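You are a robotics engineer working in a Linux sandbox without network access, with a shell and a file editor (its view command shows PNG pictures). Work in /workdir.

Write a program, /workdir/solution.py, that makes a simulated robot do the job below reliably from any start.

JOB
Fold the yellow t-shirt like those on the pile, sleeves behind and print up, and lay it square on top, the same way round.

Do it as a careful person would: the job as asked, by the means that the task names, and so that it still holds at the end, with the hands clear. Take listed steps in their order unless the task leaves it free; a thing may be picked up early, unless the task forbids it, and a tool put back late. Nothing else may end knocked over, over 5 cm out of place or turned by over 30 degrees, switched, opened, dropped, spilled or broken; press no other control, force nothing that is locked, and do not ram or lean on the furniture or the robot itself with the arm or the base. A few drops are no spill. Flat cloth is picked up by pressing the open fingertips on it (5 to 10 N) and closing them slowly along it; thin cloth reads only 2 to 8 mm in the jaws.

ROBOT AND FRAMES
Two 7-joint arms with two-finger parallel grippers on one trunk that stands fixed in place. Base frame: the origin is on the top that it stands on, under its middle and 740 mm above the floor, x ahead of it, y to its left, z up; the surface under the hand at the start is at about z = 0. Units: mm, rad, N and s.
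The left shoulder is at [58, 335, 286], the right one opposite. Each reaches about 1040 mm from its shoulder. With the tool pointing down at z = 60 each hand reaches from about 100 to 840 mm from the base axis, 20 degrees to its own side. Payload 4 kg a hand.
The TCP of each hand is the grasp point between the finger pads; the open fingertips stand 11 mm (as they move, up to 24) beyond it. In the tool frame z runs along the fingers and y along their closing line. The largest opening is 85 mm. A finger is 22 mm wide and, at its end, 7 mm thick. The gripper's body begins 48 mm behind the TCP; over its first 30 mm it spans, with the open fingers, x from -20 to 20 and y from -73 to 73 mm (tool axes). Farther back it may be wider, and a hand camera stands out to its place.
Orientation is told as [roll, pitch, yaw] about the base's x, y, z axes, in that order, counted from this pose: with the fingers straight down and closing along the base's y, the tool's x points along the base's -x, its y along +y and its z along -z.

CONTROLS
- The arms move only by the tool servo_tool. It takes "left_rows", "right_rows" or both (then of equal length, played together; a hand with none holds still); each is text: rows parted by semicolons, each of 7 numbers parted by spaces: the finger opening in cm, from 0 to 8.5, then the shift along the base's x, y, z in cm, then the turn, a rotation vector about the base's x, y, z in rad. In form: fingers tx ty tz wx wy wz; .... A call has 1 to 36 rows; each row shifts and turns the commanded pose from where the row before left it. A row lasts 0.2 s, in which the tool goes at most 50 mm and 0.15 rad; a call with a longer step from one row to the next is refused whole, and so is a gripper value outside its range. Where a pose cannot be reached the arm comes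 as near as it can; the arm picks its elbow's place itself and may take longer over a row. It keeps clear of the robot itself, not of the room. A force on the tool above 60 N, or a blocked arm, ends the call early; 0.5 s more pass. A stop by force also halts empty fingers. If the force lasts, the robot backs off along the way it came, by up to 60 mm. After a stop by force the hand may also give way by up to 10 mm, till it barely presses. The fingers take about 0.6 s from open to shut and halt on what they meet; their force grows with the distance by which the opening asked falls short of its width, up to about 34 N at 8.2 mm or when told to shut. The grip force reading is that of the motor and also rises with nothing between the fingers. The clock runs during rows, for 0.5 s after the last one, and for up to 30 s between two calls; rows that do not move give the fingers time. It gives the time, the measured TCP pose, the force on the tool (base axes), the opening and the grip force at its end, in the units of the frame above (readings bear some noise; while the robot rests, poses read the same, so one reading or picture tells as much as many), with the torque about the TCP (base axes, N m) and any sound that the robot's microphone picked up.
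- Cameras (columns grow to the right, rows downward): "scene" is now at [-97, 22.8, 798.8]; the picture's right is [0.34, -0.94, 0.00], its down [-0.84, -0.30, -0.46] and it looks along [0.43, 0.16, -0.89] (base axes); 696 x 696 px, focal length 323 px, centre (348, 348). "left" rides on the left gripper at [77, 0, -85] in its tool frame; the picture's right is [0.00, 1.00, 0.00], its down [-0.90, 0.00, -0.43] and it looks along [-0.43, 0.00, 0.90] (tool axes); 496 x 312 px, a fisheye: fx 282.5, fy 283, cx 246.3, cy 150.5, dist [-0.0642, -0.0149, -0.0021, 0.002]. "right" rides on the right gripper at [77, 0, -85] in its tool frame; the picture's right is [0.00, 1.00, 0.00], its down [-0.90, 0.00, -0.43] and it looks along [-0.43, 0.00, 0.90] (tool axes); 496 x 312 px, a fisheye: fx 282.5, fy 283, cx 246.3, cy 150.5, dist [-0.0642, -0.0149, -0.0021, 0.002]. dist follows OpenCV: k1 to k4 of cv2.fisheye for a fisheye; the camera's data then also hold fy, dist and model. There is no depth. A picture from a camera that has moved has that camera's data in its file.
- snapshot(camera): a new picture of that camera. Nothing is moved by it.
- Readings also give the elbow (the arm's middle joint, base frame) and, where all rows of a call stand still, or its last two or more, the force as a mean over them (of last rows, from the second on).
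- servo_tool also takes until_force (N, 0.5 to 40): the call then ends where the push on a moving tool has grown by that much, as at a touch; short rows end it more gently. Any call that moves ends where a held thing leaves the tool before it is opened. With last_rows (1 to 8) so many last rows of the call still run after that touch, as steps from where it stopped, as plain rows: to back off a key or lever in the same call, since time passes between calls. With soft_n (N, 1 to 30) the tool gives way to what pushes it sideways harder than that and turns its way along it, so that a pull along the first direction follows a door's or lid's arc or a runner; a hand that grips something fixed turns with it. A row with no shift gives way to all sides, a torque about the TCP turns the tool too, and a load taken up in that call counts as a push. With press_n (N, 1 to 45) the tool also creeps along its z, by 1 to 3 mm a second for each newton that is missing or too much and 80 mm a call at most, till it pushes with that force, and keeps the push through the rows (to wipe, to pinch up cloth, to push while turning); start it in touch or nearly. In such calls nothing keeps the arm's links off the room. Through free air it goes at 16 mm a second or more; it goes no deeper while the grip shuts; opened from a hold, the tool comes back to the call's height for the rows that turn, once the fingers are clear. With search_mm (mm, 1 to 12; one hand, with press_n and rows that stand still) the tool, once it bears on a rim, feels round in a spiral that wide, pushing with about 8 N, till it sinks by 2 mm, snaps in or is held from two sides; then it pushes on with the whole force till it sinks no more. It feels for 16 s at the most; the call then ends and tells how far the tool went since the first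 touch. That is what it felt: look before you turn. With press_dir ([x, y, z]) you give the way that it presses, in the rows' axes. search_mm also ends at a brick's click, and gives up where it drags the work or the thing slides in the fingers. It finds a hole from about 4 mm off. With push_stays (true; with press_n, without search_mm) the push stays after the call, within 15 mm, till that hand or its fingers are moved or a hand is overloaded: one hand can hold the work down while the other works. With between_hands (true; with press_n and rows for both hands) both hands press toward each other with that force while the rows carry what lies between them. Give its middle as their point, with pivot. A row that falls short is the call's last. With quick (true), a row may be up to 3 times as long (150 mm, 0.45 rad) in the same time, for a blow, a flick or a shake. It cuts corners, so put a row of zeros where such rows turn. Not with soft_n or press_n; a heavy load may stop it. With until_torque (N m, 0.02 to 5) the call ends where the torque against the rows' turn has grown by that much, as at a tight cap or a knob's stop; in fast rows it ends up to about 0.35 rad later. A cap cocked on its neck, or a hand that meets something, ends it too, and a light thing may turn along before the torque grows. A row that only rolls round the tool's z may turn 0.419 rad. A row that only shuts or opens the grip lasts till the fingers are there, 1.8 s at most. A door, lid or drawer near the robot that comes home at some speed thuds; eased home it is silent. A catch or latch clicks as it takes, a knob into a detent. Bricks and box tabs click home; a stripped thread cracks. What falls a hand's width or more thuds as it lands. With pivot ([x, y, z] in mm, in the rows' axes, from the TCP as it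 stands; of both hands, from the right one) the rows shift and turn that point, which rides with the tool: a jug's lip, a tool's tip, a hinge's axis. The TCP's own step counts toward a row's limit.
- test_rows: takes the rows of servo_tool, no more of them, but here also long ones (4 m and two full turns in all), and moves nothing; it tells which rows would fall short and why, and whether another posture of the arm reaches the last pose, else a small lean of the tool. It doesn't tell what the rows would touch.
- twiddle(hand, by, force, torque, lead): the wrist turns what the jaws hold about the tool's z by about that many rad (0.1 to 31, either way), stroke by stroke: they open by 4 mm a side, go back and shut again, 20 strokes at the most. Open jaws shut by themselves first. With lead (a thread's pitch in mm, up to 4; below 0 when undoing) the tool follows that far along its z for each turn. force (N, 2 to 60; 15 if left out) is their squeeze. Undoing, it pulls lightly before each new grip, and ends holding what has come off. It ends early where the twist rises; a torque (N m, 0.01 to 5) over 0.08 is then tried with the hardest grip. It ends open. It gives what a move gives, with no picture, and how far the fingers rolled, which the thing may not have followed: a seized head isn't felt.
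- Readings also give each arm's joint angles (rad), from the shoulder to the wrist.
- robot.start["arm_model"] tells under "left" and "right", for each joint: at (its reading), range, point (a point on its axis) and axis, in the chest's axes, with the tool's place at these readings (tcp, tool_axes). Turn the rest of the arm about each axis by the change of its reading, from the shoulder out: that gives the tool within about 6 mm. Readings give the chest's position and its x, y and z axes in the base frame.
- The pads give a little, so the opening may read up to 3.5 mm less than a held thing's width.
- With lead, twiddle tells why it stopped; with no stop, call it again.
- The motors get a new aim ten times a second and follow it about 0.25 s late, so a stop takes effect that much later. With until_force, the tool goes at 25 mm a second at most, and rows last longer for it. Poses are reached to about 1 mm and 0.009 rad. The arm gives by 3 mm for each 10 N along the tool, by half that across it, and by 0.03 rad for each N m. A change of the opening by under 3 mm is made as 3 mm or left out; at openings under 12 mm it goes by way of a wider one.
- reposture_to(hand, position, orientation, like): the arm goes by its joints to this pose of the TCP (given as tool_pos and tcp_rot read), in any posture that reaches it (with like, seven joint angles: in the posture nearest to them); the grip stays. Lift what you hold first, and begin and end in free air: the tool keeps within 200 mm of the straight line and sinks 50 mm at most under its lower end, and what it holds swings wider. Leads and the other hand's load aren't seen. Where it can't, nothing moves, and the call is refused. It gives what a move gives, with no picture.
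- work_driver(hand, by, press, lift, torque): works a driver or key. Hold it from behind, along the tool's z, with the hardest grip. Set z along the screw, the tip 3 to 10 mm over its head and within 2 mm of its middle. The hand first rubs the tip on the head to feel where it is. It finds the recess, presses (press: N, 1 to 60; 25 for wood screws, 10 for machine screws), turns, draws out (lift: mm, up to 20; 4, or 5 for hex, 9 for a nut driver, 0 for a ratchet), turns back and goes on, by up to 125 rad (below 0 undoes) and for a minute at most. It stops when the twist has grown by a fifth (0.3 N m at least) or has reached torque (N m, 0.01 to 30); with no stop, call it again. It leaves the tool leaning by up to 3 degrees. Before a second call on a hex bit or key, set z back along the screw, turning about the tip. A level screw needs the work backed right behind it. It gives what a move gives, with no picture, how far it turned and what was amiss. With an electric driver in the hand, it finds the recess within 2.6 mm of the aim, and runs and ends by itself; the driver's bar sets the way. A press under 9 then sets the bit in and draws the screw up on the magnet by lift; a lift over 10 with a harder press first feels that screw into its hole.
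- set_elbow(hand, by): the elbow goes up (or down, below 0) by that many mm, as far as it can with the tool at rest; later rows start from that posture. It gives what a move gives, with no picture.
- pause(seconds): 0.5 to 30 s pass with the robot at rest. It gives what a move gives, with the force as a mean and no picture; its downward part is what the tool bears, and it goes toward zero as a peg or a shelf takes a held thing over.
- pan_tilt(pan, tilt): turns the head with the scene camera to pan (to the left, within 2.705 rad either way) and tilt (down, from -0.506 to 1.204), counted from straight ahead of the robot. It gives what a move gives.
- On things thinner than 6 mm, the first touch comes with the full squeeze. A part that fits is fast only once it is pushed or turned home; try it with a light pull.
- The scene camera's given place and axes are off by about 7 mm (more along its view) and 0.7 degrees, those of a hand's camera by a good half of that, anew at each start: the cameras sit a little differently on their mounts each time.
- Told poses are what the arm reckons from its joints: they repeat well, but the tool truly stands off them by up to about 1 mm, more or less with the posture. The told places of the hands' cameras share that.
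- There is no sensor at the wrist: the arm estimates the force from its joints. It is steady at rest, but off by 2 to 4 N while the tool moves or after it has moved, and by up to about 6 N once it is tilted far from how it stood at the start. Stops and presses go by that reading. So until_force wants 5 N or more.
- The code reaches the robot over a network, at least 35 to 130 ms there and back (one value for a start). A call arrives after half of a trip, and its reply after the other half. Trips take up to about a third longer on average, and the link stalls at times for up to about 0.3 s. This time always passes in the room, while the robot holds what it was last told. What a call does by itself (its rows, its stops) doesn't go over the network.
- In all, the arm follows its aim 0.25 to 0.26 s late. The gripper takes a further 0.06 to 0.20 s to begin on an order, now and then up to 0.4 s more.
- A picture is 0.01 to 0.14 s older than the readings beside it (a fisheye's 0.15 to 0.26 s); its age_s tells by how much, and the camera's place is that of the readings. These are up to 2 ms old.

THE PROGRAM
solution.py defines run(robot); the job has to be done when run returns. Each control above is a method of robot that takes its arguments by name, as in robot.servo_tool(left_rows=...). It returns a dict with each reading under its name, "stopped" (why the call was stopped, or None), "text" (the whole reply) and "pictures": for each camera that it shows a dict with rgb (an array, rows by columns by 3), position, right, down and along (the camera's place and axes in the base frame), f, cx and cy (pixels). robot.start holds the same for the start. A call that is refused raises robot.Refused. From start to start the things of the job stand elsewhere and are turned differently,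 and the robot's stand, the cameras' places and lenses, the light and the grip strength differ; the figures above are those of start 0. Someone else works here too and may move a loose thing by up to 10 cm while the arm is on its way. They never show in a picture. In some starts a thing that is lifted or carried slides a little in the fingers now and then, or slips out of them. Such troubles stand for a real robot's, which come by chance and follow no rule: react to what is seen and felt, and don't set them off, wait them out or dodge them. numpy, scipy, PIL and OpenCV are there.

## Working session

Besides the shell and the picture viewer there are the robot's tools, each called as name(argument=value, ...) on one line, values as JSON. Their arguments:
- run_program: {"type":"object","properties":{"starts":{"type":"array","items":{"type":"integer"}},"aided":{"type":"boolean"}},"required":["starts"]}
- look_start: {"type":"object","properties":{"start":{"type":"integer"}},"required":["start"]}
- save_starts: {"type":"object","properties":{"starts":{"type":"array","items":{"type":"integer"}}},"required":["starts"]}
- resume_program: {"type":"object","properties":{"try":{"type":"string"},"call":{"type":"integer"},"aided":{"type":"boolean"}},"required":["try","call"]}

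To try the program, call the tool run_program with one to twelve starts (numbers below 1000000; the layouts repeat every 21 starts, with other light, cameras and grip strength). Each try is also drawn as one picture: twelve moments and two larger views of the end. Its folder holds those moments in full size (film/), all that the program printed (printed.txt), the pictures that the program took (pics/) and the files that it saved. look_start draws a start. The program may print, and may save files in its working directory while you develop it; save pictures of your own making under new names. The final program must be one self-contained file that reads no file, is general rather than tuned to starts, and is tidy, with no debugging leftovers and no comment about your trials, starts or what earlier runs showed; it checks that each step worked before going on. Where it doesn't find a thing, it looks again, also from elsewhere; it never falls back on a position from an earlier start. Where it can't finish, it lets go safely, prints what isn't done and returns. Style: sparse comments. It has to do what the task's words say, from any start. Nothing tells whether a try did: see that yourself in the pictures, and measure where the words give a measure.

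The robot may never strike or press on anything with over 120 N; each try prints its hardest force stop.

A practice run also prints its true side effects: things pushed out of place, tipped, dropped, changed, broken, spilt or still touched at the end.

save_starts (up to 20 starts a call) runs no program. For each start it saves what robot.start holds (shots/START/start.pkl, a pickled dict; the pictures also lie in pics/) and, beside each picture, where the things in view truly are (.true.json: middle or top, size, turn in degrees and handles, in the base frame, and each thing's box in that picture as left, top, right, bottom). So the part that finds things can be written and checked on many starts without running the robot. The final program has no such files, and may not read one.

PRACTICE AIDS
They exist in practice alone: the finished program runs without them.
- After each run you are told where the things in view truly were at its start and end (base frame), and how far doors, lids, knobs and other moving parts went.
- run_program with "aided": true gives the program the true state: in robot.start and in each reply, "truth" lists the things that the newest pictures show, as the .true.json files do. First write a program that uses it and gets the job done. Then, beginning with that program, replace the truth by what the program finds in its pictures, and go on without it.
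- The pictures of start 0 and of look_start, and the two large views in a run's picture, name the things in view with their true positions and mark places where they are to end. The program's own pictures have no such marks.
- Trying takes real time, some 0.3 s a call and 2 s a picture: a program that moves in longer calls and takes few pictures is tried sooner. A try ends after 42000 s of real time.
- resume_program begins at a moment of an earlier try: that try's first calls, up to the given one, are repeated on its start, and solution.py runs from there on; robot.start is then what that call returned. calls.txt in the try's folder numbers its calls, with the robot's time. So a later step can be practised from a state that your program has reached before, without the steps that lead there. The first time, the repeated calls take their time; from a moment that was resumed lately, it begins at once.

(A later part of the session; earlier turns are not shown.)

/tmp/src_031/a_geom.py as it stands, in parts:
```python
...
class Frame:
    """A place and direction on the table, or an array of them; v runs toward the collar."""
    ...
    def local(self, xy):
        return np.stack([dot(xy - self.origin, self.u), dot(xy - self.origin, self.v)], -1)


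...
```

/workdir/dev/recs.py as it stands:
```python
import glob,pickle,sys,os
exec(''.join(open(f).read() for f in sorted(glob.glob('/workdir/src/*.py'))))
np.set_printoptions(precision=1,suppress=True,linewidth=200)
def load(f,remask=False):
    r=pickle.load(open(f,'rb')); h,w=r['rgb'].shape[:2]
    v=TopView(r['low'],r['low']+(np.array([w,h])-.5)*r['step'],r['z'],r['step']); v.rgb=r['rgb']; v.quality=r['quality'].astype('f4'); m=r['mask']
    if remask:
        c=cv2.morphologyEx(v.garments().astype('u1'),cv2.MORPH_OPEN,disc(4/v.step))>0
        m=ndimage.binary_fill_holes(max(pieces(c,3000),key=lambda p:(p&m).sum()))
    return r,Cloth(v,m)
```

```bash
cd /workdir; cat dev/true28.py | head -40; cat dev/replay.py
```

```text
import sys; sys.path.insert(0,'/workdir'); from solution import *
T={
1000:([254,-133,55],[[354,-117,43],[317,-199,47],[276,-185,56],[305,-101,54]],[363,-173,43],[263,-134],-105),
1001:([318,371,54],[[218,361,53],[246,438,57],[316,392,54],[285,395,60]],[212,409,43],[296,380],75),
1002:([306,514,54],[[206,473,49],[219,581,43],[289,540,48],[245,505,52]],[196,517,43],[288,517],87),
1003:([151,-146,59],[[219,-130,43],[222,-188,43],[184,-172,54],[209,-132,54]],[283,-145,43],[176,-151],-89),
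1004:([298,415,53],[[232,353,50],[193,435,44],[256,390,47],[253,420,54]],[188,371,43],[286,404],106),
1005:([308,409,55],[[230,381,49],[240,435,46],[248,423,56],[243,418,53]],[186,416,43],[293,411],90),
1006:([234,-509,54],[[320,-532,50],[294,-593,47],[261,-532,51],[273,-488,51]],[334,-552,43],[242,-519],-117),
1007:([236,-167,54],[[312,-125,45],[318,-206,46],[259,-201,56],[275,-102,54]],[359,-170,43],[248,-177],-90),
1008:([282,439,53],[[188,376,48],[178,462,62],[245,465,51],[252,421,51]],[174,428,53],[257,442],99),
1009:([254,-119,54],[[342,-127,46],[294,-180,59],[269,-170,51],[296,-110,53]],[358,-170,38],[255,-114],-118),
1010:([241,-81,55],[[299,-16,51],[330,-86,48],[275,-98,51],[242,-30,53]],[347,-48,43],[245,-82],-70),
1011:([412,-444,56],[[385,-349,45],[502,-383,47],[430,-389,65],[421,-404,47]],[444,-337,43],[412,-425],-18)}
if __name__=='__main__':
  for k,(m,c,n,p,a) in T.items():
    F=Frame(p,np.radians(a+90)); L=lambda x:F.local(np.array(x,float)[...,:2]).round().astype(int).tolist()
    print(k,'mid',L(m),'corners',L(c),'neck',L(n),n[2])
# rebuilds the surveys of a final-build try from its pics/
exec(open('/workdir/dev/recs.py').read())
import json
from PIL import Image
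def pic(f):
    c=json.load(open(f[:-3]+'json')); raw=np.array(Image.open(f).convert('RGB'))
    for k in('position','right','down','along'): c[k]=np.array(c[k],float)
    return dict(c,raw=raw,rgb=balanced(raw),robot=np.vstack([MAST,*BASES.values()]))
def surveys(d):
    fs=sorted(glob.glob(d+'/pics/*.png'),key=lambda f:int(os.path.basename(f).split('_')[0])); out=[]
    for f in fs:
        if os.path.basename(f).startswith('000'): continue
        if 'scene' in f: out.append([f])
        else: out[-1].append(f)
    return [s for s in out if len(s)>1]
def num(f): return int(os.path.basename(f).split('_')[0])
def build(room,s,z,low=None,high=None):
    v=TopView(room.low if low is None else low,room.high if high is None else high,z,1.25); v.on_felt=room.beyond_edge(v.xy).max(-1)<-4
    v.add(pic(s[0]),.2)
    for f in s[1:]: v.add(pic(f),1)
    return v
def crop(v,F,sc,u=(-140,140),w=(185,-115)):
    U,V=np.meshgrid(np.arange(u[0],u[1],1/sc),np.arange(w[0],w[1],-1/sc)); P=v.pixel(F.world(np.stack([U,V],-1))).astype('f4')
    return cv2.remap(v.rgb[...,::-1].copy(),P[...,0],P[...,1],cv2.INTER_CUBIC), lambda p:((F.local(np.array(p,float)[...,:2])-(u[0],w[0]))*(sc,-sc)).round().astype('i4')
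def sheet(ims,cols,name='a'):
    ims=list(ims)
    while len(ims)%cols: ims.append(ims[0]*0)
    cv2.imwrite(f'/workdir/v/{name}.png',np.vstack([np.hstack(ims[i:i+cols]) for i in range(0,len(ims),cols)]))
def lays(d):
    """(room, [(before survey, packet survey, fault survey)])"""
    cache=d+'/lays.pk'
    S=surveys(d); first=sorted(glob.glob(d+'/pics/*_scene.png'),key=num)[:2]; room=Room([pic(f) for f in first])
    if os.path.exists(cache): return room,S,pickle.load(open(cache,'rb'))
    v=build(room,S[0],42); pile=find_packs(v)[0][1]; room.note_pile(pile,42); out=[]; on=[]
    for i,s in enumerate(S):
        t=TopView(room.low,room.high,10,4); t.add(pic(s[0])); loose=(t.yellow()&(room.pile_gap(t.xy)>60)&(room.beyond_edge(t.xy).max(-1)<-10)).sum()*16
        on.append(loose<5000 and i>2)
        if on[-1] and not on[-2]: out.append(i)
    pickle.dump((pile.origin,pile.angle,out,on),open(cache,'wb')); return room,S,(pile.origin,pile.angle,out,on)
def terms(room,before,view):
    pile=room.pile; packs=[p for p in find_packs(view) if norm(p[1].origin-pile.origin)<120]
    if not packs: return None
    _,rough,pw=packs[0]; neck=find_neck(view,Frame(rough.origin,pile.angle)); own=Frame(rough.origin,heading(neck-rough.origin))
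    rim=Cloth(view,view.footprint(own.origin)).rim; bp=own.local(rim[before.read(before.distance(before.footprint(pile.origin)),rim)>6])
    return dict(poke=(np.abs(bp-(0,22))-(88,118)).max(initial=0)/16,rim=room.pile_gap(rim).max()/22,pu=pile.local(own.origin)[0]/16,pv=(pile.local(own.origin)[1]-6)/25,
      nu=pile.local(neck)[0]/22,nv=(pile.local(neck)[1]-130)/22,ang=wrap(own.angle-pile.angle)/.17,pw=(96-pw)/13),rim,neck,own
if __name__=='__main__':
    sc=float(sys.argv[1]); ims=[]; last=sys.argv[3]=='last'
    for a in sys.argv[3+last:]:
      for d in sorted(glob.glob(f'/workdir/runs/{a}')):
        room,S,(o,ang,L,on)=lays(d)
        for i in L[-1:] if last else L:
            before=build(room,S[i-1],42,o-280,o+280); room.note_pile([p for p in find_packs(before) if norm(p[1].origin-o)<160][0][1],42)
            for j in [len(S)-1] if last else [i]:
                v=build(room,S[j],62,o-280,o+280); r=terms(room,before,v); im,px=crop(v,room.pile,sc)
                cv2.polylines(im,[px(room.pile_outline())],True,(255,255,255),1); name=f"{d.split('start')[1]}/{num(S[j][0])}"
                if r:
                    t,rim,neck,own=r; cv2.polylines(im,[px(rim)],True,(0,0,255),1); cv2.circle(im,tuple(px(neck).tolist()),3,(255,255,255),-1)
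                    k=max(t,key=lambda k:abs(t[k]) if k not in('pw','rim','poke') else t[k]); print(name,' '.join(f'{a} {b:.2f}' for a,b in t.items())); name+=f' {k} {t[k]:.2f}'
                cv2.putText(im,name,(3,14),0,.5,(255,255,255),1); ims.append(im)
    sheet(ims,int(sys.argv[2]))
```

```bash
cd /workdir && timeout 550 python3 dev/replay.py 1.5 4 last '031_start*'
```

```text
1012/265 poke 0.00 rim 0.14 pu -0.32 pv 0.26 nu -0.05 nv 0.37 ang 0.19 pw 0.72
1013/253 poke 0.26 rim 0.50 pu -0.43 pv 0.05 nu 0.09 nv 0.05 ang 0.42 pw 0.50
1014/1213 poke 0.93 rim 0.45 pu 0.05 pv -0.12 nu -0.17 nv -0.07 ang -0.21 pw 0.56
1015/499 poke 0.42 rim 0.14 pu 0.20 pv -0.00 nu -0.02 nv 0.27 ang -0.17 pw 0.30
1017/284 poke 0.58 rim 0.57 pu -0.09 pv -0.33 nu 0.15 nv -0.23 ang 0.22 pw 0.76
1018/432 poke 0.01 rim 0.49 pu 0.21 pv -0.38 nu 0.22 nv -0.37 ang 0.07 pw 0.86
1019/297 poke 0.29 rim 0.58 pu 0.12 pv 0.14 nu 0.31 nv 0.38 ang 0.22 pw 0.74
1020/454 poke 0.59 rim 0.56 pu 0.48 pv -0.25 nu -0.02 nv -0.02 ang -0.36 pw 0.79
1024/270 poke 0.94 rim 0.60 pu -0.07 pv 0.04 nu 0.14 nv -0.02 ang 0.20 pw 0.85
1031/256 poke 0.89 rim 0.62 pu -0.30 pv -0.06 nu -0.93 nv 0.03 ang -0.72 pw 0.56
1032/438 poke 0.78 rim 0.27 pu 0.31 pv -0.42 nu -0.02 nv -0.33 ang -0.25 pw 0.65
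```

View /workdir/v/a.png

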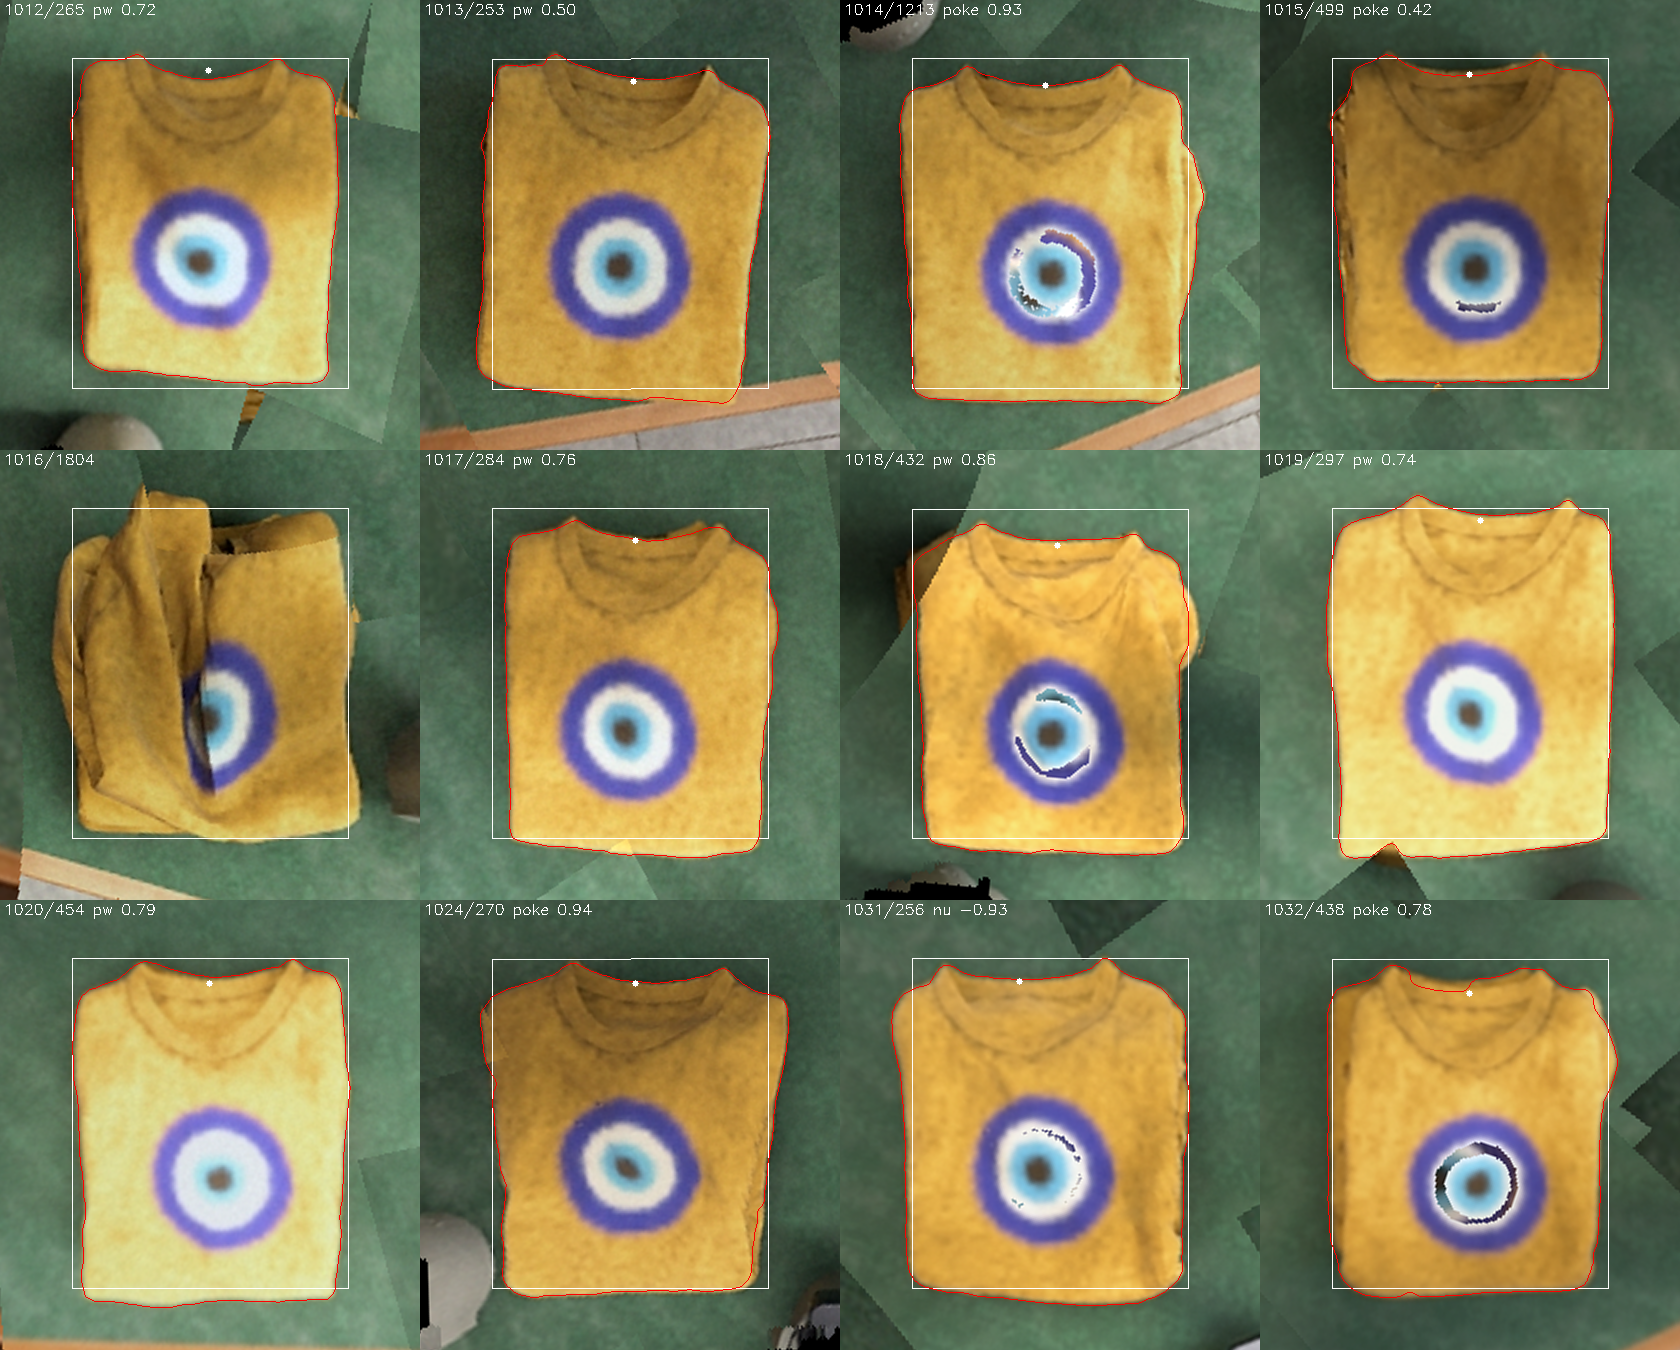

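```bash
cd /workdir && cat > dev/true31.py <<'E'
import sys; sys.path.insert(0,'/workdir'); from solution import *
T={
1012:([254,-250,56],[[330,-216,53],[344,-272,49],[319,-244,68],[290,-190,59]],[358,-249,43],[258,-252],-88),
1013:([315,258,54],[[234,213,47],[219,291,48],[253,290,59],[300,248,66]],[203,230,43],[302,247],99),
1014:([296,291,54],[[238,211,46],[196,321,49],[240,307,54],[276,239,59]],[190,250,43],[278,283],113),
1015:([248,-69,55],[[356,-52,43],[326,-148,46],[281,-107,49],[304,-18,57]],[348,-106,44],[249,-75],-108),
1016:([66,-542,60],[[139,-532,57],[133,-643,43],[102,-547,57],[82,-535,54]],[137,-557,50],[68,-547],-105),
1017:([239,-127,54],[[340,-107,47],[318,-193,49],[262,-142,47],[284,-100,51]],[348,-156,43],[255,-143],-107),
1018:([241,-267,55],[[337,-255,52],[324,-310,45],[296,-267,55],[286,-269,65]],[358,-280,43],[261,-272],-96),
1019:([206,-78,53],[[298,-35,46],[281,-109,47],[255,-92,50],[246,-21,56]],[326,-66,43],[221,-80],-90),
1020:([323,398,54],[[230,372,52],[259,437,53],[287,417,48],[292,335,55]],[209,404,43],[305,405],89),
1024:([166,-142,55],[[253,-90,45],[247,-180,50],[241,-147,55],[231,-132,65]],[274,-138,43],[177,-148],-88),
1031:([230,-86,55],[[282,-43,49],[333,-76,47],[277,-61,51],[241,-34,56]],[347,-62,43],[245,-82],-70),
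1032:([393,-439,55],[[354,-305,32],[462,-387,49],[453,-416,67],[392,-397,46]],[432,-334,43],[412,-424],-18)}
if __name__=='__main__':
  for k,(m,c,n,p,a) in T.items():
    F=Frame(p,np.radians(a+90)); L=lambda x:F.local(np.array(x,float)[...,:2]).round().astype(int).tolist()
    print(k,'mid',L(m),'corners',L(c),[x[2] for x in c],'neck',L(n),n[2])
E
python3 dev/true31.py
```

```text
1012 mid [2, -4] corners [[33, 73], [-23, 85], [6, 61], [61, 34]] [53, 49, 68, 59] neck [0, 100] 43
1013 mid [-9, -15] corners [[23, 72], [-56, 75], [-50, 42], [-1, 2]] [47, 48, 59, 66] neck [1, 100] 43
1014 mid [0, -20] corners [[51, 65], [-67, 61], [-37, 26], [40, 19]] [46, 49, 54, 59] neck [-4, 94] 43
1015 mid [5, -3] corners [[55, 95], [-46, 96], [-21, 40], [71, 35]] [43, 46, 49, 57] neck [1, 104] 44
1016 mid [4, -3] corners [[33, 65], [-76, 88], [9, 33], [15, 10]] [57, 43, 57, 54] neck [8, 69] 50
1017 mid [11, -20] corners [[59, 71], [-29, 75], [3, 6], [50, 15]] [47, 49, 47, 51] neck [15, 93] 43
1018 mid [3, -20] corners [[25, 74], [-31, 67], [9, 34], [6, 25]] [52, 45, 55, 65] neck [2, 97] 43
1019 mid [2, -15] corners [[45, 77], [-29, 60], [-12, 34], [59, 25]] [46, 47, 50, 56] neck [14, 105] 43
1020 mid [7, -18] corners [[34, 74], [-31, 47], [-12, 18], [70, 12]] [52, 53, 48, 55] neck [3, 96] 43
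1024 mid [6, -11] corners [[55, 78], [-34, 69], [-1, 64], [14, 55]] [45, 50, 55, 65] neck [7, 97] 43
1031 mid [1, -15] corners [[24, 48], [-24, 85], [9, 37], [46, 13]] [49, 47, 51, 56] neck [-16, 103] 43
1032 mid [13, -20] corners [[92, 95], [-36, 51], [-37, 20], [27, 19]] [32, 49, 67, 46] neck [9, 92] 43
```

```bash
cd /workdir; timeout 550 python3 dev/replay.py 1.2 5 '031_start1016'
```

```text
1016/634 poke 1.73 rim 1.00 pu -0.97 pv 0.52 nu -2.06 nv 0.29 ang -1.47 pw 1.71
1016/775 poke 1.23 rim 0.77 pu -1.20 pv -0.22 nu -0.11 nv -0.58 ang 0.84 pw 2.07
1016/1449 poke 0.69 rim 0.66 pu 1.43 pv 0.22 nu 3.26 nv -0.20 ang 2.38 pw 1.64
1016/1647 poke 0.00 rim 0.43 pu 0.33 pv 0.41 nu -1.52 nv -0.10 ang -1.96 pw 0.94
```

View /workdir/v/a.png

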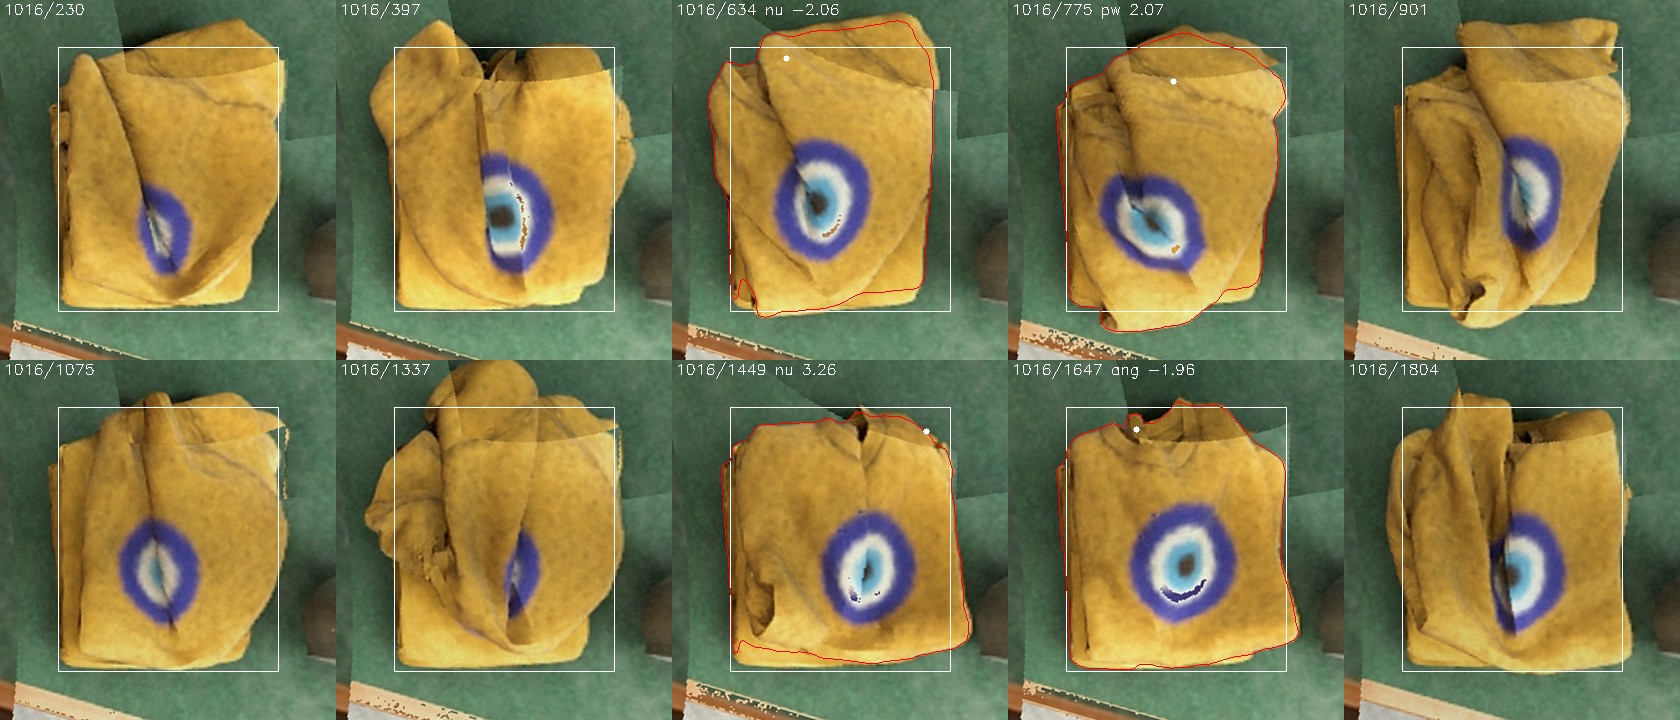

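View /workdir/runs/031_start1016/film.png

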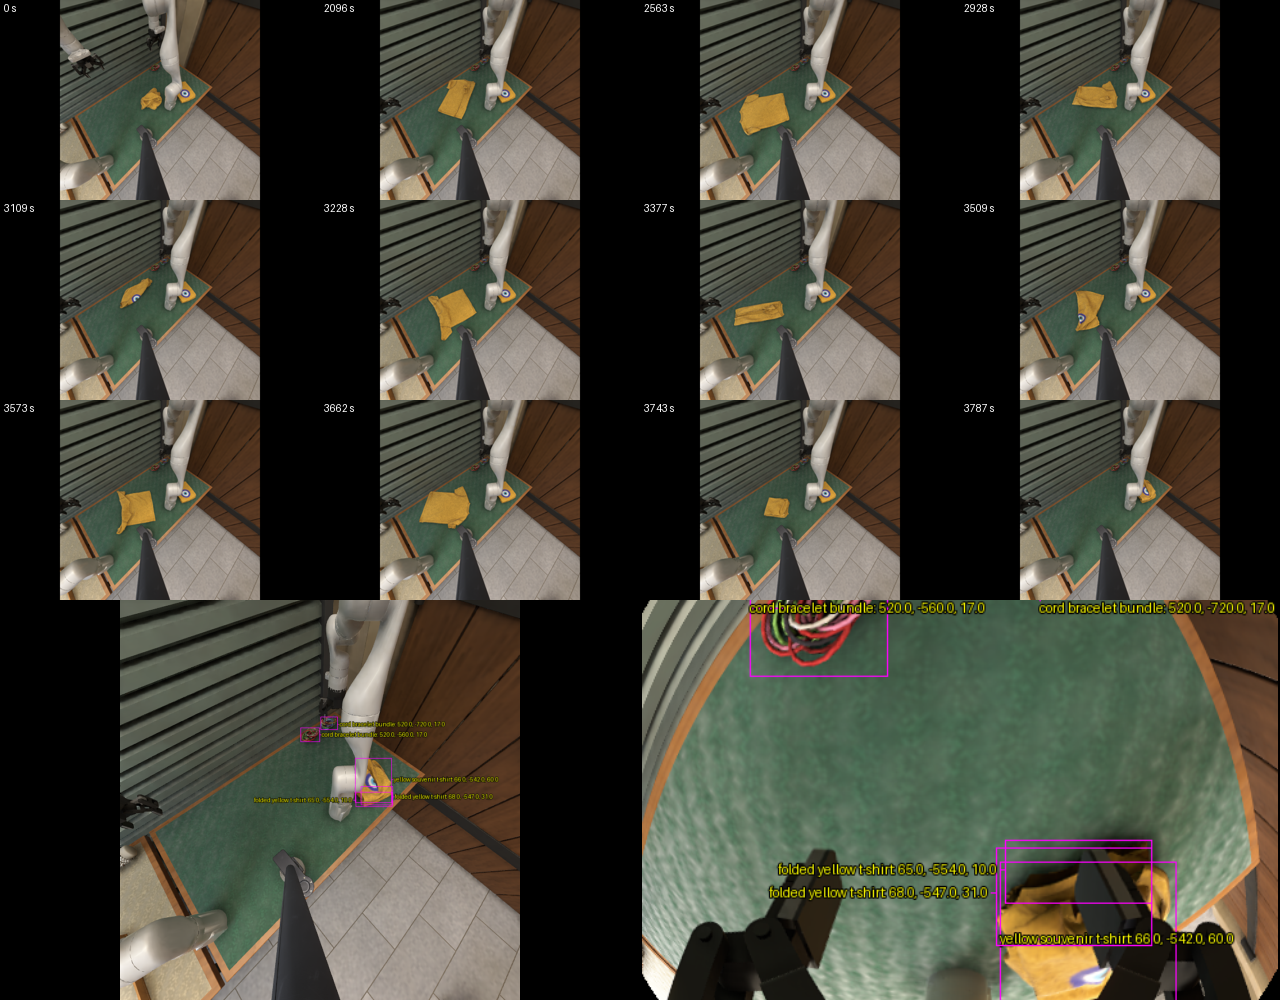

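```bash
cd /workdir && ls runs | awk -F'_start' '{ if ($2%21==8) print $0 }'; ls dev; ls /tmp/src* -d; for d in runs/021_*; do s=${d##*start}; if [ $((s%21)) = 8 ]; then echo $d; grep -v 'test:' $d/log.txt | grep -v '^  \[' | tail -20 | cut -c1-220; fi; done
```

```text
017_start8
021_start197
024_start218
025_start239
027_start302
031_start1016
crease.py
e1.py
e2.py
e3.py
e4.py
e5.py
e6.py
e7.py
ends.py
faults.py
flat.py
flats.py
grips.py
hang.py
harn.py
hems.py
ik_an.py
ik_fit.py
join.py
lib0.py
lib1.py
masks.py
mock.py
neck.py
nos.py
piles.py
pinches.py
queue.txt
recs.py
replan.py
replay.py
res.py
show.py
sim.py
simall.sh
snaps.py
spy.py
stages.py
step.py
strips.py
sum.py
swivel.py
t_mask.py
t_room.py
tail.py
trans.py
true28.py
true31.py
x1.py
x2.py
x3.py
x4.py
x5.py
x6.py
x7.py
x8.py
x9.py
x_ik.py
/tmp/src_023
/tmp/src_024
/tmp/src_025
/tmp/src_026
/tmp/src_027
/tmp/src_028
/tmp/src_031
runs/021_start197
SPOT inf/999 [424. 235.] @-120 short 0 place 4 1 x cpu 23
SPOT inf/999 [ 339. -381.] @105 short 0 place 3 15 x cpu 28
SPOT inf/999 [424. 135.] @-120 short 0 place 5 1 x cpu 21
SPOT inf/999 [ 404. -279.] @120 short 70 place 2 2 x cpu 21
SPOT inf/999 [ 424. -139.] @120 short 70 place 4 1 x cpu 20
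SPOT inf/999 [424. 235.] @-120 short 70 place 4 1 x cpu 22
SPOT inf/999 [ 339. -381.] @105 short 70 place 3 15 x cpu 29
SPOT inf/999 [424. 135.] @-120 short 70 place 5 1 x cpu 21
SPOT inf/999 [ 404. -279.] @120 short 120 place 2 2 x cpu 35
SPOT inf/999 [ 424. -139.] @120 short 120 place 4 1 x cpu 54
SPOT inf/999 [424. 235.] @-120 short 120 place 4 1 x cpu 23
SPOT inf/999 [ 339. -381.] @105 short 120 place 3 15 x cpu 58
SPOT inf/999 [424. 135.] @-120 short 120 place 5 1 x cpu 24
SPOT inf/999 [ 404. -279.] @120 short 170 place 2 2 x!!!! cpu 50
SPOT inf/999 [ 424. -139.] @120 short 170 place 4 1 x!!!! cpu 53
SPOT inf/999 [424. 235.] @-120 short 170 place 4 1 x!!!! cpu 21
SPOT inf/999 [ 339. -381.] @105 short 170 place 3 15 x!! cpu 53
SPOT inf/999 [424. 135.] @-120 short 170 place 5 1 x!!!! cpu 20
!! choose_spots Stuck there is no room to fold it within reach of the pile
DONE t 686.0 real 6758
```

```bash
cd /workdir && cat src/a_geom.py
```

```text
"""Spread the crumpled t-shirt face down, fold it like those on the pile and lay it on top.

Lengths are in mm, in the base frame. A hand's pose is the array
[x, y, z of the fingertips, heading of the hand's camera side, lean x, lean y, opening],
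where the lean is the way the fingers point, times their angle from straight down.
"""
import collections
import contextlib
import itertools

import cv2
import numpy as np
from scipy import ndimage, optimize
from scipy.spatial.transform import Rotation

HANDS = ("left", "right")
OTHER = {"left": "right", "right": "left"}
SENSE = {"left": -1, "right": 1}
SHOULDER = {"left": np.array([60.0, 330.0, 286.0]), "right": np.array([60.0, -330.0, 286.0])}
UPPER_ARM, FOREARM, HAND, TIP = 421.0, 314.0, 334.0, 24.0
UP = np.array([0.0, 0.0, 1.0])

# The garment, as (u, v): across from its middle and up from its hem.
HALF_WIDTH, LENGTH = 158.0, 436.0
HALF_OUTLINE = np.array([(0, 0), (158, 0), (163, 259), (201, 255), (238, 332), (128, 400),
                         (63, 427), (50, 435), (25, 427), (0, 425)], float)
OUTLINE = np.vstack([HALF_OUTLINE, HALF_OUTLINE[-2:0:-1] * (-1, 1)])
PRINT_RADIUS = 48.0
# A folded one, as (u, v) from the middle of its print.
PACK_HALF_WIDTH, PACK_FOLD, PACK_TOP, PACK_HEIGHT = 92.0, -74.0, 146.0, 21.0
COLLAR_SEAMS = ([(1, 79), (16, 82), (31, 89), (42, 100), (51, 113), (56, 124)],
                [(1, 99), (16, 101), (28, 108), (39, 124)], [(1, 119), (32, 121)])
COLLAR_RIBS = [(1, 91), (20, 92), (36, 103), (45, 120), (51, 135)], [(1, 127), (34, 131)]
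PACK_OUTLINE = np.array([(0, -73), (72, -72), (82, -60), (88, 108), (62, 127), (49, 141), (25, 132), (0, 130)], float)


class Setback(Exception):
    """A step did not work, but the job can be taken up again."""


class Miss(Setback):
    """A pinch got no hold, and the cloth lies much as it did."""


class Stuck(Exception):
    """The job cannot be finished."""


# ---------------------------------------------------------------- geometry

def norm(v):
    return np.sqrt(dot(v, v))


def unit(v):
    return np.asarray(v) / (norm(v)[..., None] + 1e-9)


def dot(a, b):
    return np.einsum("...i,...i", a, b)


def heading(v):
    return np.arctan2(v[..., 1], v[..., 0])


def way(angle):
    return np.stack([np.cos(angle), np.sin(angle)], -1)


def perp(v):
    return np.stack([-v[..., 1], v[..., 0]], -1)


def wrap(angle):
    return (angle + np.pi) % (2 * np.pi) - np.pi


def over(excess, scale):
    """Cost of going over a limit."""
    return (np.maximum(excess, 0) / scale) ** 2


def lifted(xy, z):
    xy = np.asarray(xy, float)
    return np.concatenate([xy, np.full(xy.shape[:-1] + (1,), float(z))], -1)


def grid(*axes):
    return np.stack(np.meshgrid(*axes, indexing="ij"), -1).reshape(-1, len(axes))


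def along_line(points, step):
    """Evenly spaced points on a polyline."""
    points = np.asarray(points, float)
    run = np.r_[0, np.cumsum(norm(np.diff(points, axis=0)))]
    at = np.arange(0, run[-1], step)
    return np.stack([np.interp(at, run, column) for column in points.T], -1)


def gap_to_segment(p, a, b):
    share = np.clip(dot(p - a, b - a) / (dot(b - a, b - a) + 1e-9), 0, 1)
    return norm(p - a - (b - a) * share[..., None])


class Frame:
    """A place and direction on the table, or an array of them; v runs toward the collar."""

    def __init__(self, origin, angle):
        self.origin, self.angle = np.asarray(origin, float), angle
        self.v = way(angle)
        self.u = perp(self.v)

    def __call__(self, u, v):
        return self.origin + self.u * u + self.v * v

    def __getitem__(self, index):
        return Frame(self.origin[index], self.angle[index])

    def world(self, uv):
        uv = np.asarray(uv, float)
        return self(uv[..., :1], uv[..., 1:])

    def local(self, xy):
        return np.stack([dot(xy - self.origin, self.u), dot(xy - self.origin, self.v)], -1)


# ---------------------------------------------------------------- arm model

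BALL_RADII = np.array([16, 16, 28, 28, 26, 26, 42, 42, 42, 48, 44, 46, 68, 52, 52, 62, 50, 50], float)
KEPT_RADII = BALL_RADII + np.r_[np.zeros(13), 8, 10, 12, 8, 8]
CAMERA, PALM, WRIST, ELBOW, MOVING = slice(4, 6), 6, 9, 12, 14
JOINT_STEP = 0.19


def pose(xy, z, yaw, opening=0.0, lean=(0.0, 0.0)):
    return np.array([xy[0], xy[1], z, yaw, lean[0], lean[1], opening], float)


def azimuth(hand, xy):
    return heading(np.asarray(xy)[..., :2] - SHOULDER[hand][:2])


def tool_axes(p):
    angle = norm(p[..., 4:6])[..., None]
    toward, side = unit(p[..., 4:6]), way(p[..., 3])
    part = dot(side, toward)[..., None]
    x = np.concatenate([side + toward * part * (np.cos(angle) - 1), part * np.sin(angle)], -1)
    z = np.concatenate([toward * np.sin(angle), -np.cos(angle)], -1)
    return x, np.cross(z, x), z


def arm_balls(hand, p, sway=0.0):
    """Centres of the balls that stand for the arm, from the fingers down; the elbow sways from its highest place."""
    x, y, z = tool_axes(p)
    tip, shoulder = p[..., :3], SHOULDER[hand]
    wrist = tip - HAND * z
    span, out = norm(wrist - shoulder)[..., None], unit(wrist - shoulder)
    foot = (span ** 2 + UPPER_ARM ** 2 - FOREARM ** 2) / (2 * span)
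    rise = np.sqrt(np.maximum(UPPER_ARM ** 2 - foot ** 2, 0))
    elbow = shoulder + out * foot + unit(UP - out * out[..., 2:]) * rise + sway
    pads, jaw = tip - 28 * z, (p[..., 6:7] / 2 + 3) * y
    knuckle, camera = tip - 95 * z, tip - 122 * z + 80 * x
    balls = [pads + jaw, pads - jaw, knuckle + 42 * y, knuckle - 42 * y, camera + 26 * y, camera - 26 * y,
             tip - 150 * z, tip - 210 * z, tip - 275 * z,
             wrist, (2 * wrist + elbow) / 3, (wrist + 2 * elbow) / 3,
             elbow, (2 * elbow + shoulder) / 3, (elbow + 2 * shoulder) / 3,
             shoulder, shoulder - 100 * UP, shoulder - 200 * UP]
    return np.stack(np.broadcast_arrays(*balls), -2)


def joint_cost(hand, p, balls):
    """How near a pose takes the joints to their ends."""
    wrist = balls[..., WRIST, :]
    span = wrist - SHOULDER[hand]
    bend = np.arccos(np.clip(dot(unit(wrist - balls[..., ELBOW, :]), unit(p[..., :3] - wrist)), -1, 1))
    return (over(norm(span) - 700, 9) + over(275 - norm(span), 8) + over(160 - norm(span[..., :2]), 12)
            + over(bend - 1.88, 0.04) + over(np.abs(p[..., 3] - heading(span)) - 2.55, 0.15))


def clearance(balls, others, radii=KEPT_RADII, count=MOVING):
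    """The least gap between the first so many balls of an arm and other balls."""
    own = np.ascontiguousarray(np.moveaxis(balls[..., :count, :], (-1, -2), (0, 1)), np.float32)
    gaps = np.inf
    for centre, radius in zip(np.moveaxis(np.float32(others), (-2, -1), (0, 1)), np.float32(radii)):
        gaps = np.minimum(gaps, np.sqrt(sum((a - b) ** 2 for a, b in zip(own, centre))) - radius)
    return (gaps.T - BALL_RADII[:count]).T.min(0)


def clash_cost(*args):
    return over(20 - clearance(*args), 9)


class Chain:
    """An arm's joints. The robot turns them as little as it can, so their course can be foreseen."""

    def __init__(self, model, chest):
        self.at, self.limits = np.array(model["at"]), np.array(model["range"])
        self.points = np.array([*model["point"], model["tcp"]]) + chest
        self.axes, self.tool = unit(model["axis"]), np.array(model["tool_axes"])

    def place(self, joints):
        """A point on each joint and the TCP, the joints' axes, and the tool's axes."""
        turns = Rotation.from_rotvec(self.axes * (joints - self.at)[:, None]).as_matrix()
        turns = np.array(list(itertools.accumulate(turns, np.matmul)))
        links = (turns @ np.diff(self.points, axis=0)[..., None])[..., 0]
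        return np.cumsum([self.points[0], *links], 0), (turns @ self.axes[..., None])[..., 0], self.tool @ turns[-1].T

    def course(self, joints, path):
        """At each node the elbow's place, the strain on the joints, and the rows they need to get there."""
        elbows, strain, rows = [], [], []
        for a, b in zip([path[0], *path], path):
            count = 1 + int(max(norm(b[:3] - a[:3]) / 35, norm(b[3:6] - a[3:6]) / 0.2))
            poses, fastest = np.vstack([np.linspace(a, b, count + 1)[1:], b]), 0
            for p, goal in zip(poses, np.stack(tool_axes(poses), 1)):
                points, axes, tool = self.place(joints)
                miss = np.r_[(p[:3] - TIP * goal[2] - points[-1]) / 1000, np.cross(tool, goal).sum(0) / 2]
                effect = np.c_[np.cross(axes, points[-1] - points[:-1]) / 1000, axes]
                step = effect @ np.linalg.solve(effect.T @ effect + 1e-4 * np.eye(6), miss)
                joints, fastest = joints + step, max(fastest, np.abs(step).max())
            elbows.append(points[3])
            spare = np.minimum(joints - self.limits[:, 0], self.limits[:, 1] - joints)
            strain.append(over(0.1 - spare, 0.03).sum())
            rows.append(min(fastest, 0.5) * count / JOINT_STEP)
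        return np.array(elbows), np.array(strain), np.array(rows)


# ---------------------------------------------------------------- pictures

FELT = np.array([-0.27, 0.23])
CLOSE = 0.2


def project(camera, points):
    """Pixel columns and rows of points; the camera's place and axes may be arrays."""
    ray = points - np.asarray(camera["position"], float)
    x, y, z = (dot(ray, np.asarray(camera[axis], float)) for axis in ("right", "down", "along"))
    off = np.hypot(x, y) + 1e-9
    angle = np.minimum(np.arctan2(off, z), 1.4)
    if camera.get("model") == "fisheye":
        radius = angle * (1 + sum(k * angle ** (2 * i + 2) for i, k in enumerate(camera["dist"])))
    else:
        radius = np.tan(angle)
    return (camera["cx"] + camera["f"] * radius * x / off,
            camera["cy"] + camera.get("fy", camera["f"]) * radius * y / off)


def in_sight(camera, column, row):
    """Inside the picture, and in a hand's picture not behind its open fingers."""
    rows, columns = camera["rgb"].shape[:2]
    inside = (column > 2) & (column < columns - 3) & (row > 2) & (row < rows - 3)
    if camera.get("model") == "fisheye":
        aside = np.abs(column - camera["cx"])
        inside &= (aside < 205) & ((row < camera["cy"] + 30) | (aside < 76))
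    return inside


def unhidden(camera, points):
    """Which points are not behind the robot, given as rows of x, y, z, radius."""
    eye, robot = np.asarray(camera["position"], float), camera["robot"]
    reach = norm(robot[:, :3] - eye)
    cone = np.sqrt(1 - np.minimum((robot[:, 3] + 8) / reach, 0.9) ** 2)
    rays = points - eye
    return ~((unit(rays) @ unit(robot[:, :3] - eye).T > cone) & (norm(rays)[..., None] > reach - 50)).any(-1)


def sharpness(camera, points):
    """How well a camera shows points of the table: 1 straight below it from 400 mm."""
    ray = np.asarray(camera["position"], float) - points
    return 400 * ray[..., 2] ** 2 / norm(ray) ** 3


def chroma(rgb):
    logs = np.log(rgb.astype(np.float32) + 4)
    return logs[..., 0] - logs[..., 1], logs[..., 1] - logs[..., 2]


def overexposed(rgb):
    return rgb[..., :2].min(-1) > 246


def balanced(rgb):
    """The picture with its colour cast taken out, going by the felt."""
    red, green = chroma(rgb[::4, ::4])
    felt = (red < -0.12) & (green > 0) & (rgb[::4, ::4, 1] > 50)
    if felt.mean() < 0.03:
        return rgb
    gains = np.exp([FELT[0] - np.median(red[felt]), 0, np.median(green[felt]) - FELT[1]])
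    return np.where(overexposed(rgb)[..., None], rgb, rgb * gains / gains.max()).astype(np.uint8)


def disc(radius):
    return cv2.getStructuringElement(cv2.MORPH_ELLIPSE, (2 * int(radius) + 1,) * 2)


def opened(mask, radius):
    return cv2.morphologyEx(mask.astype(np.uint8), cv2.MORPH_OPEN, disc(radius)) > 0


def closed(mask, radius):
    return cv2.morphologyEx(mask.astype(np.uint8), cv2.MORPH_CLOSE, disc(radius)) > 0


def pieces(mask, least):
    """The connected parts of a mask that have at least so many pixels, largest first."""
    _, labels, stats, _ = cv2.connectedComponentsWithStats(mask.astype(np.uint8))
    areas = stats[1:, cv2.CC_STAT_AREA]
    return [labels == i + 1 for i in np.argsort(-areas) if areas[i] >= least]


class TopView:
    """A level plane as seen from straight above, pieced together from pictures."""

    def __init__(self, low, high, z, step):
        self.low, self.z, self.step = np.asarray(low, float), z, step
        xy = np.meshgrid(np.arange(low[0], high[0], step), np.arange(low[1], high[1], step))
        self.xy = np.stack(xy, -1).astype(np.float32)
        self.rgb = np.zeros(self.xy.shape[:2] + (3,), np.uint8)
        self.quality = np.zeros(self.xy.shape[:2], np.float32)
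        self.bare, self.on_felt, self.behind_pile = np.zeros((3, *self.xy.shape[:2]), bool)

    def add(self, camera, weight=1.0):
        points = lifted(self.xy, self.z)
        column, row = (a.astype(np.float32) for a in project(camera, points))
        skip = max(int(8 / self.step), 1)
        clear = cv2.resize(unhidden(camera, points[::skip, ::skip]).astype(np.uint8), self.quality.shape[::-1])
        quality = weight * sharpness(camera, points) * in_sight(camera, column, row) * clear
        better = quality > self.quality * 1.5
        rgb, raw = (cv2.remap(camera[name], column, row, cv2.INTER_CUBIC) for name in ("rgb", "raw"))
        # Glare makes wood look like cloth and cloth look white; there the earlier picture stays.
        glare = (raw[..., 0] > 244) & (~self.on_felt | (raw[..., 2] > 215))
        fresh = better & ~(glare & (self.quality > 0))
        self.rgb[fresh], self.quality[better] = rgb[fresh], quality[better]
        self.bare |= (quality > CLOSE) & (chroma(cv2.blur(rgb, (3, 3)))[0] < FELT[0] / 2)
        return fresh

    def pixel(self, xy):
        return (np.asarray(xy, float) - self.low) / self.step

    def read(self, image, xy):
        where = self.pixel(xy)
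        return ndimage.map_coordinates(image, [where[..., 1], where[..., 0]], np.float32, order=1, mode="nearest")

    def polygon(self, xy):
        mask = np.zeros(self.quality.shape, np.uint8)
        return cv2.fillPoly(mask, [np.round(self.pixel(xy)).astype(np.int32)], 1) > 0

    def grown(self, mask, by):
        return self.distance(mask) <= by

    def distance(self, mask):
        """Signed distance from a mask, below zero inside it."""
        inside = mask.astype(np.uint8)
        pixels = cv2.distanceTransform(1 - inside, cv2.DIST_L2, 5) - cv2.distanceTransform(inside, cv2.DIST_L2, 5)
        return self.step * np.clip(pixels, -1e4, 1e4)

    def colours(self):
        return chroma(cv2.GaussianBlur(self.rgb, (0, 0), max(0.6, 1.2 / self.step)))

    def yellow(self):
        red, green = self.colours()
        plain = (red > -0.07) & (green > 0.39) & (green - 1.3 * red > 0.28) & (self.rgb[..., 0] > 45)
        pale = ((self.rgb[..., 1] > 150) & (red > -0.17) & (green > 0.18)
                & (green + 1.25 * red > 0.1) & (green - 2 * red > 0.2))
        glaring = pale | self.on_felt & overexposed(self.rgb) & (green > 0.06)
        return plain | opened(plain | glaring, 7 / self.step)

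    def blue(self):
        red, green = self.colours()
        return (green < -0.25) & (np.abs(red - 0.05) < 0.4) & (self.rgb[..., 2] > 60)

    def seams(self):
        """Thin dark lines on the cloth."""
        light = np.log(self.rgb.sum(-1, np.float32) + 10)
        ridges = cv2.GaussianBlur(light, (0, 0), 3.75 / self.step) - cv2.GaussianBlur(light, (0, 0), 1.25 / self.step)
        return np.clip(ridges, -0.03, 0.03) * (self.distance(self.yellow()) < -2)

    def hull(self, points):
        return self.polygon(cv2.convexHull(np.float32(points))[:, 0])

    def garments(self):
        """Yellow cloth together with its prints."""
        cloth = self.yellow()
        near = self.grown(cloth, 9)
        for ring in pieces(self.blue(), 120 / self.step ** 2):
            if near[ring].mean() > 0.15:
                cloth |= self.grown(self.hull(self.xy[ring]), 2)
        return closed(cloth, 2.6 / self.step)

    def footprint(self, place):
        """The garments at this place as seen from close by, less their flanks, which some picture shows to be felt."""
        solid = opened(self.garments() & ~self.bare & (self.quality > CLOSE), 3 / self.step)
        near = norm(self.xy - place) < 62
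        return ndimage.binary_fill_holes(sum((part for part in pieces(solid, 500) if part[near].any()), near))
```

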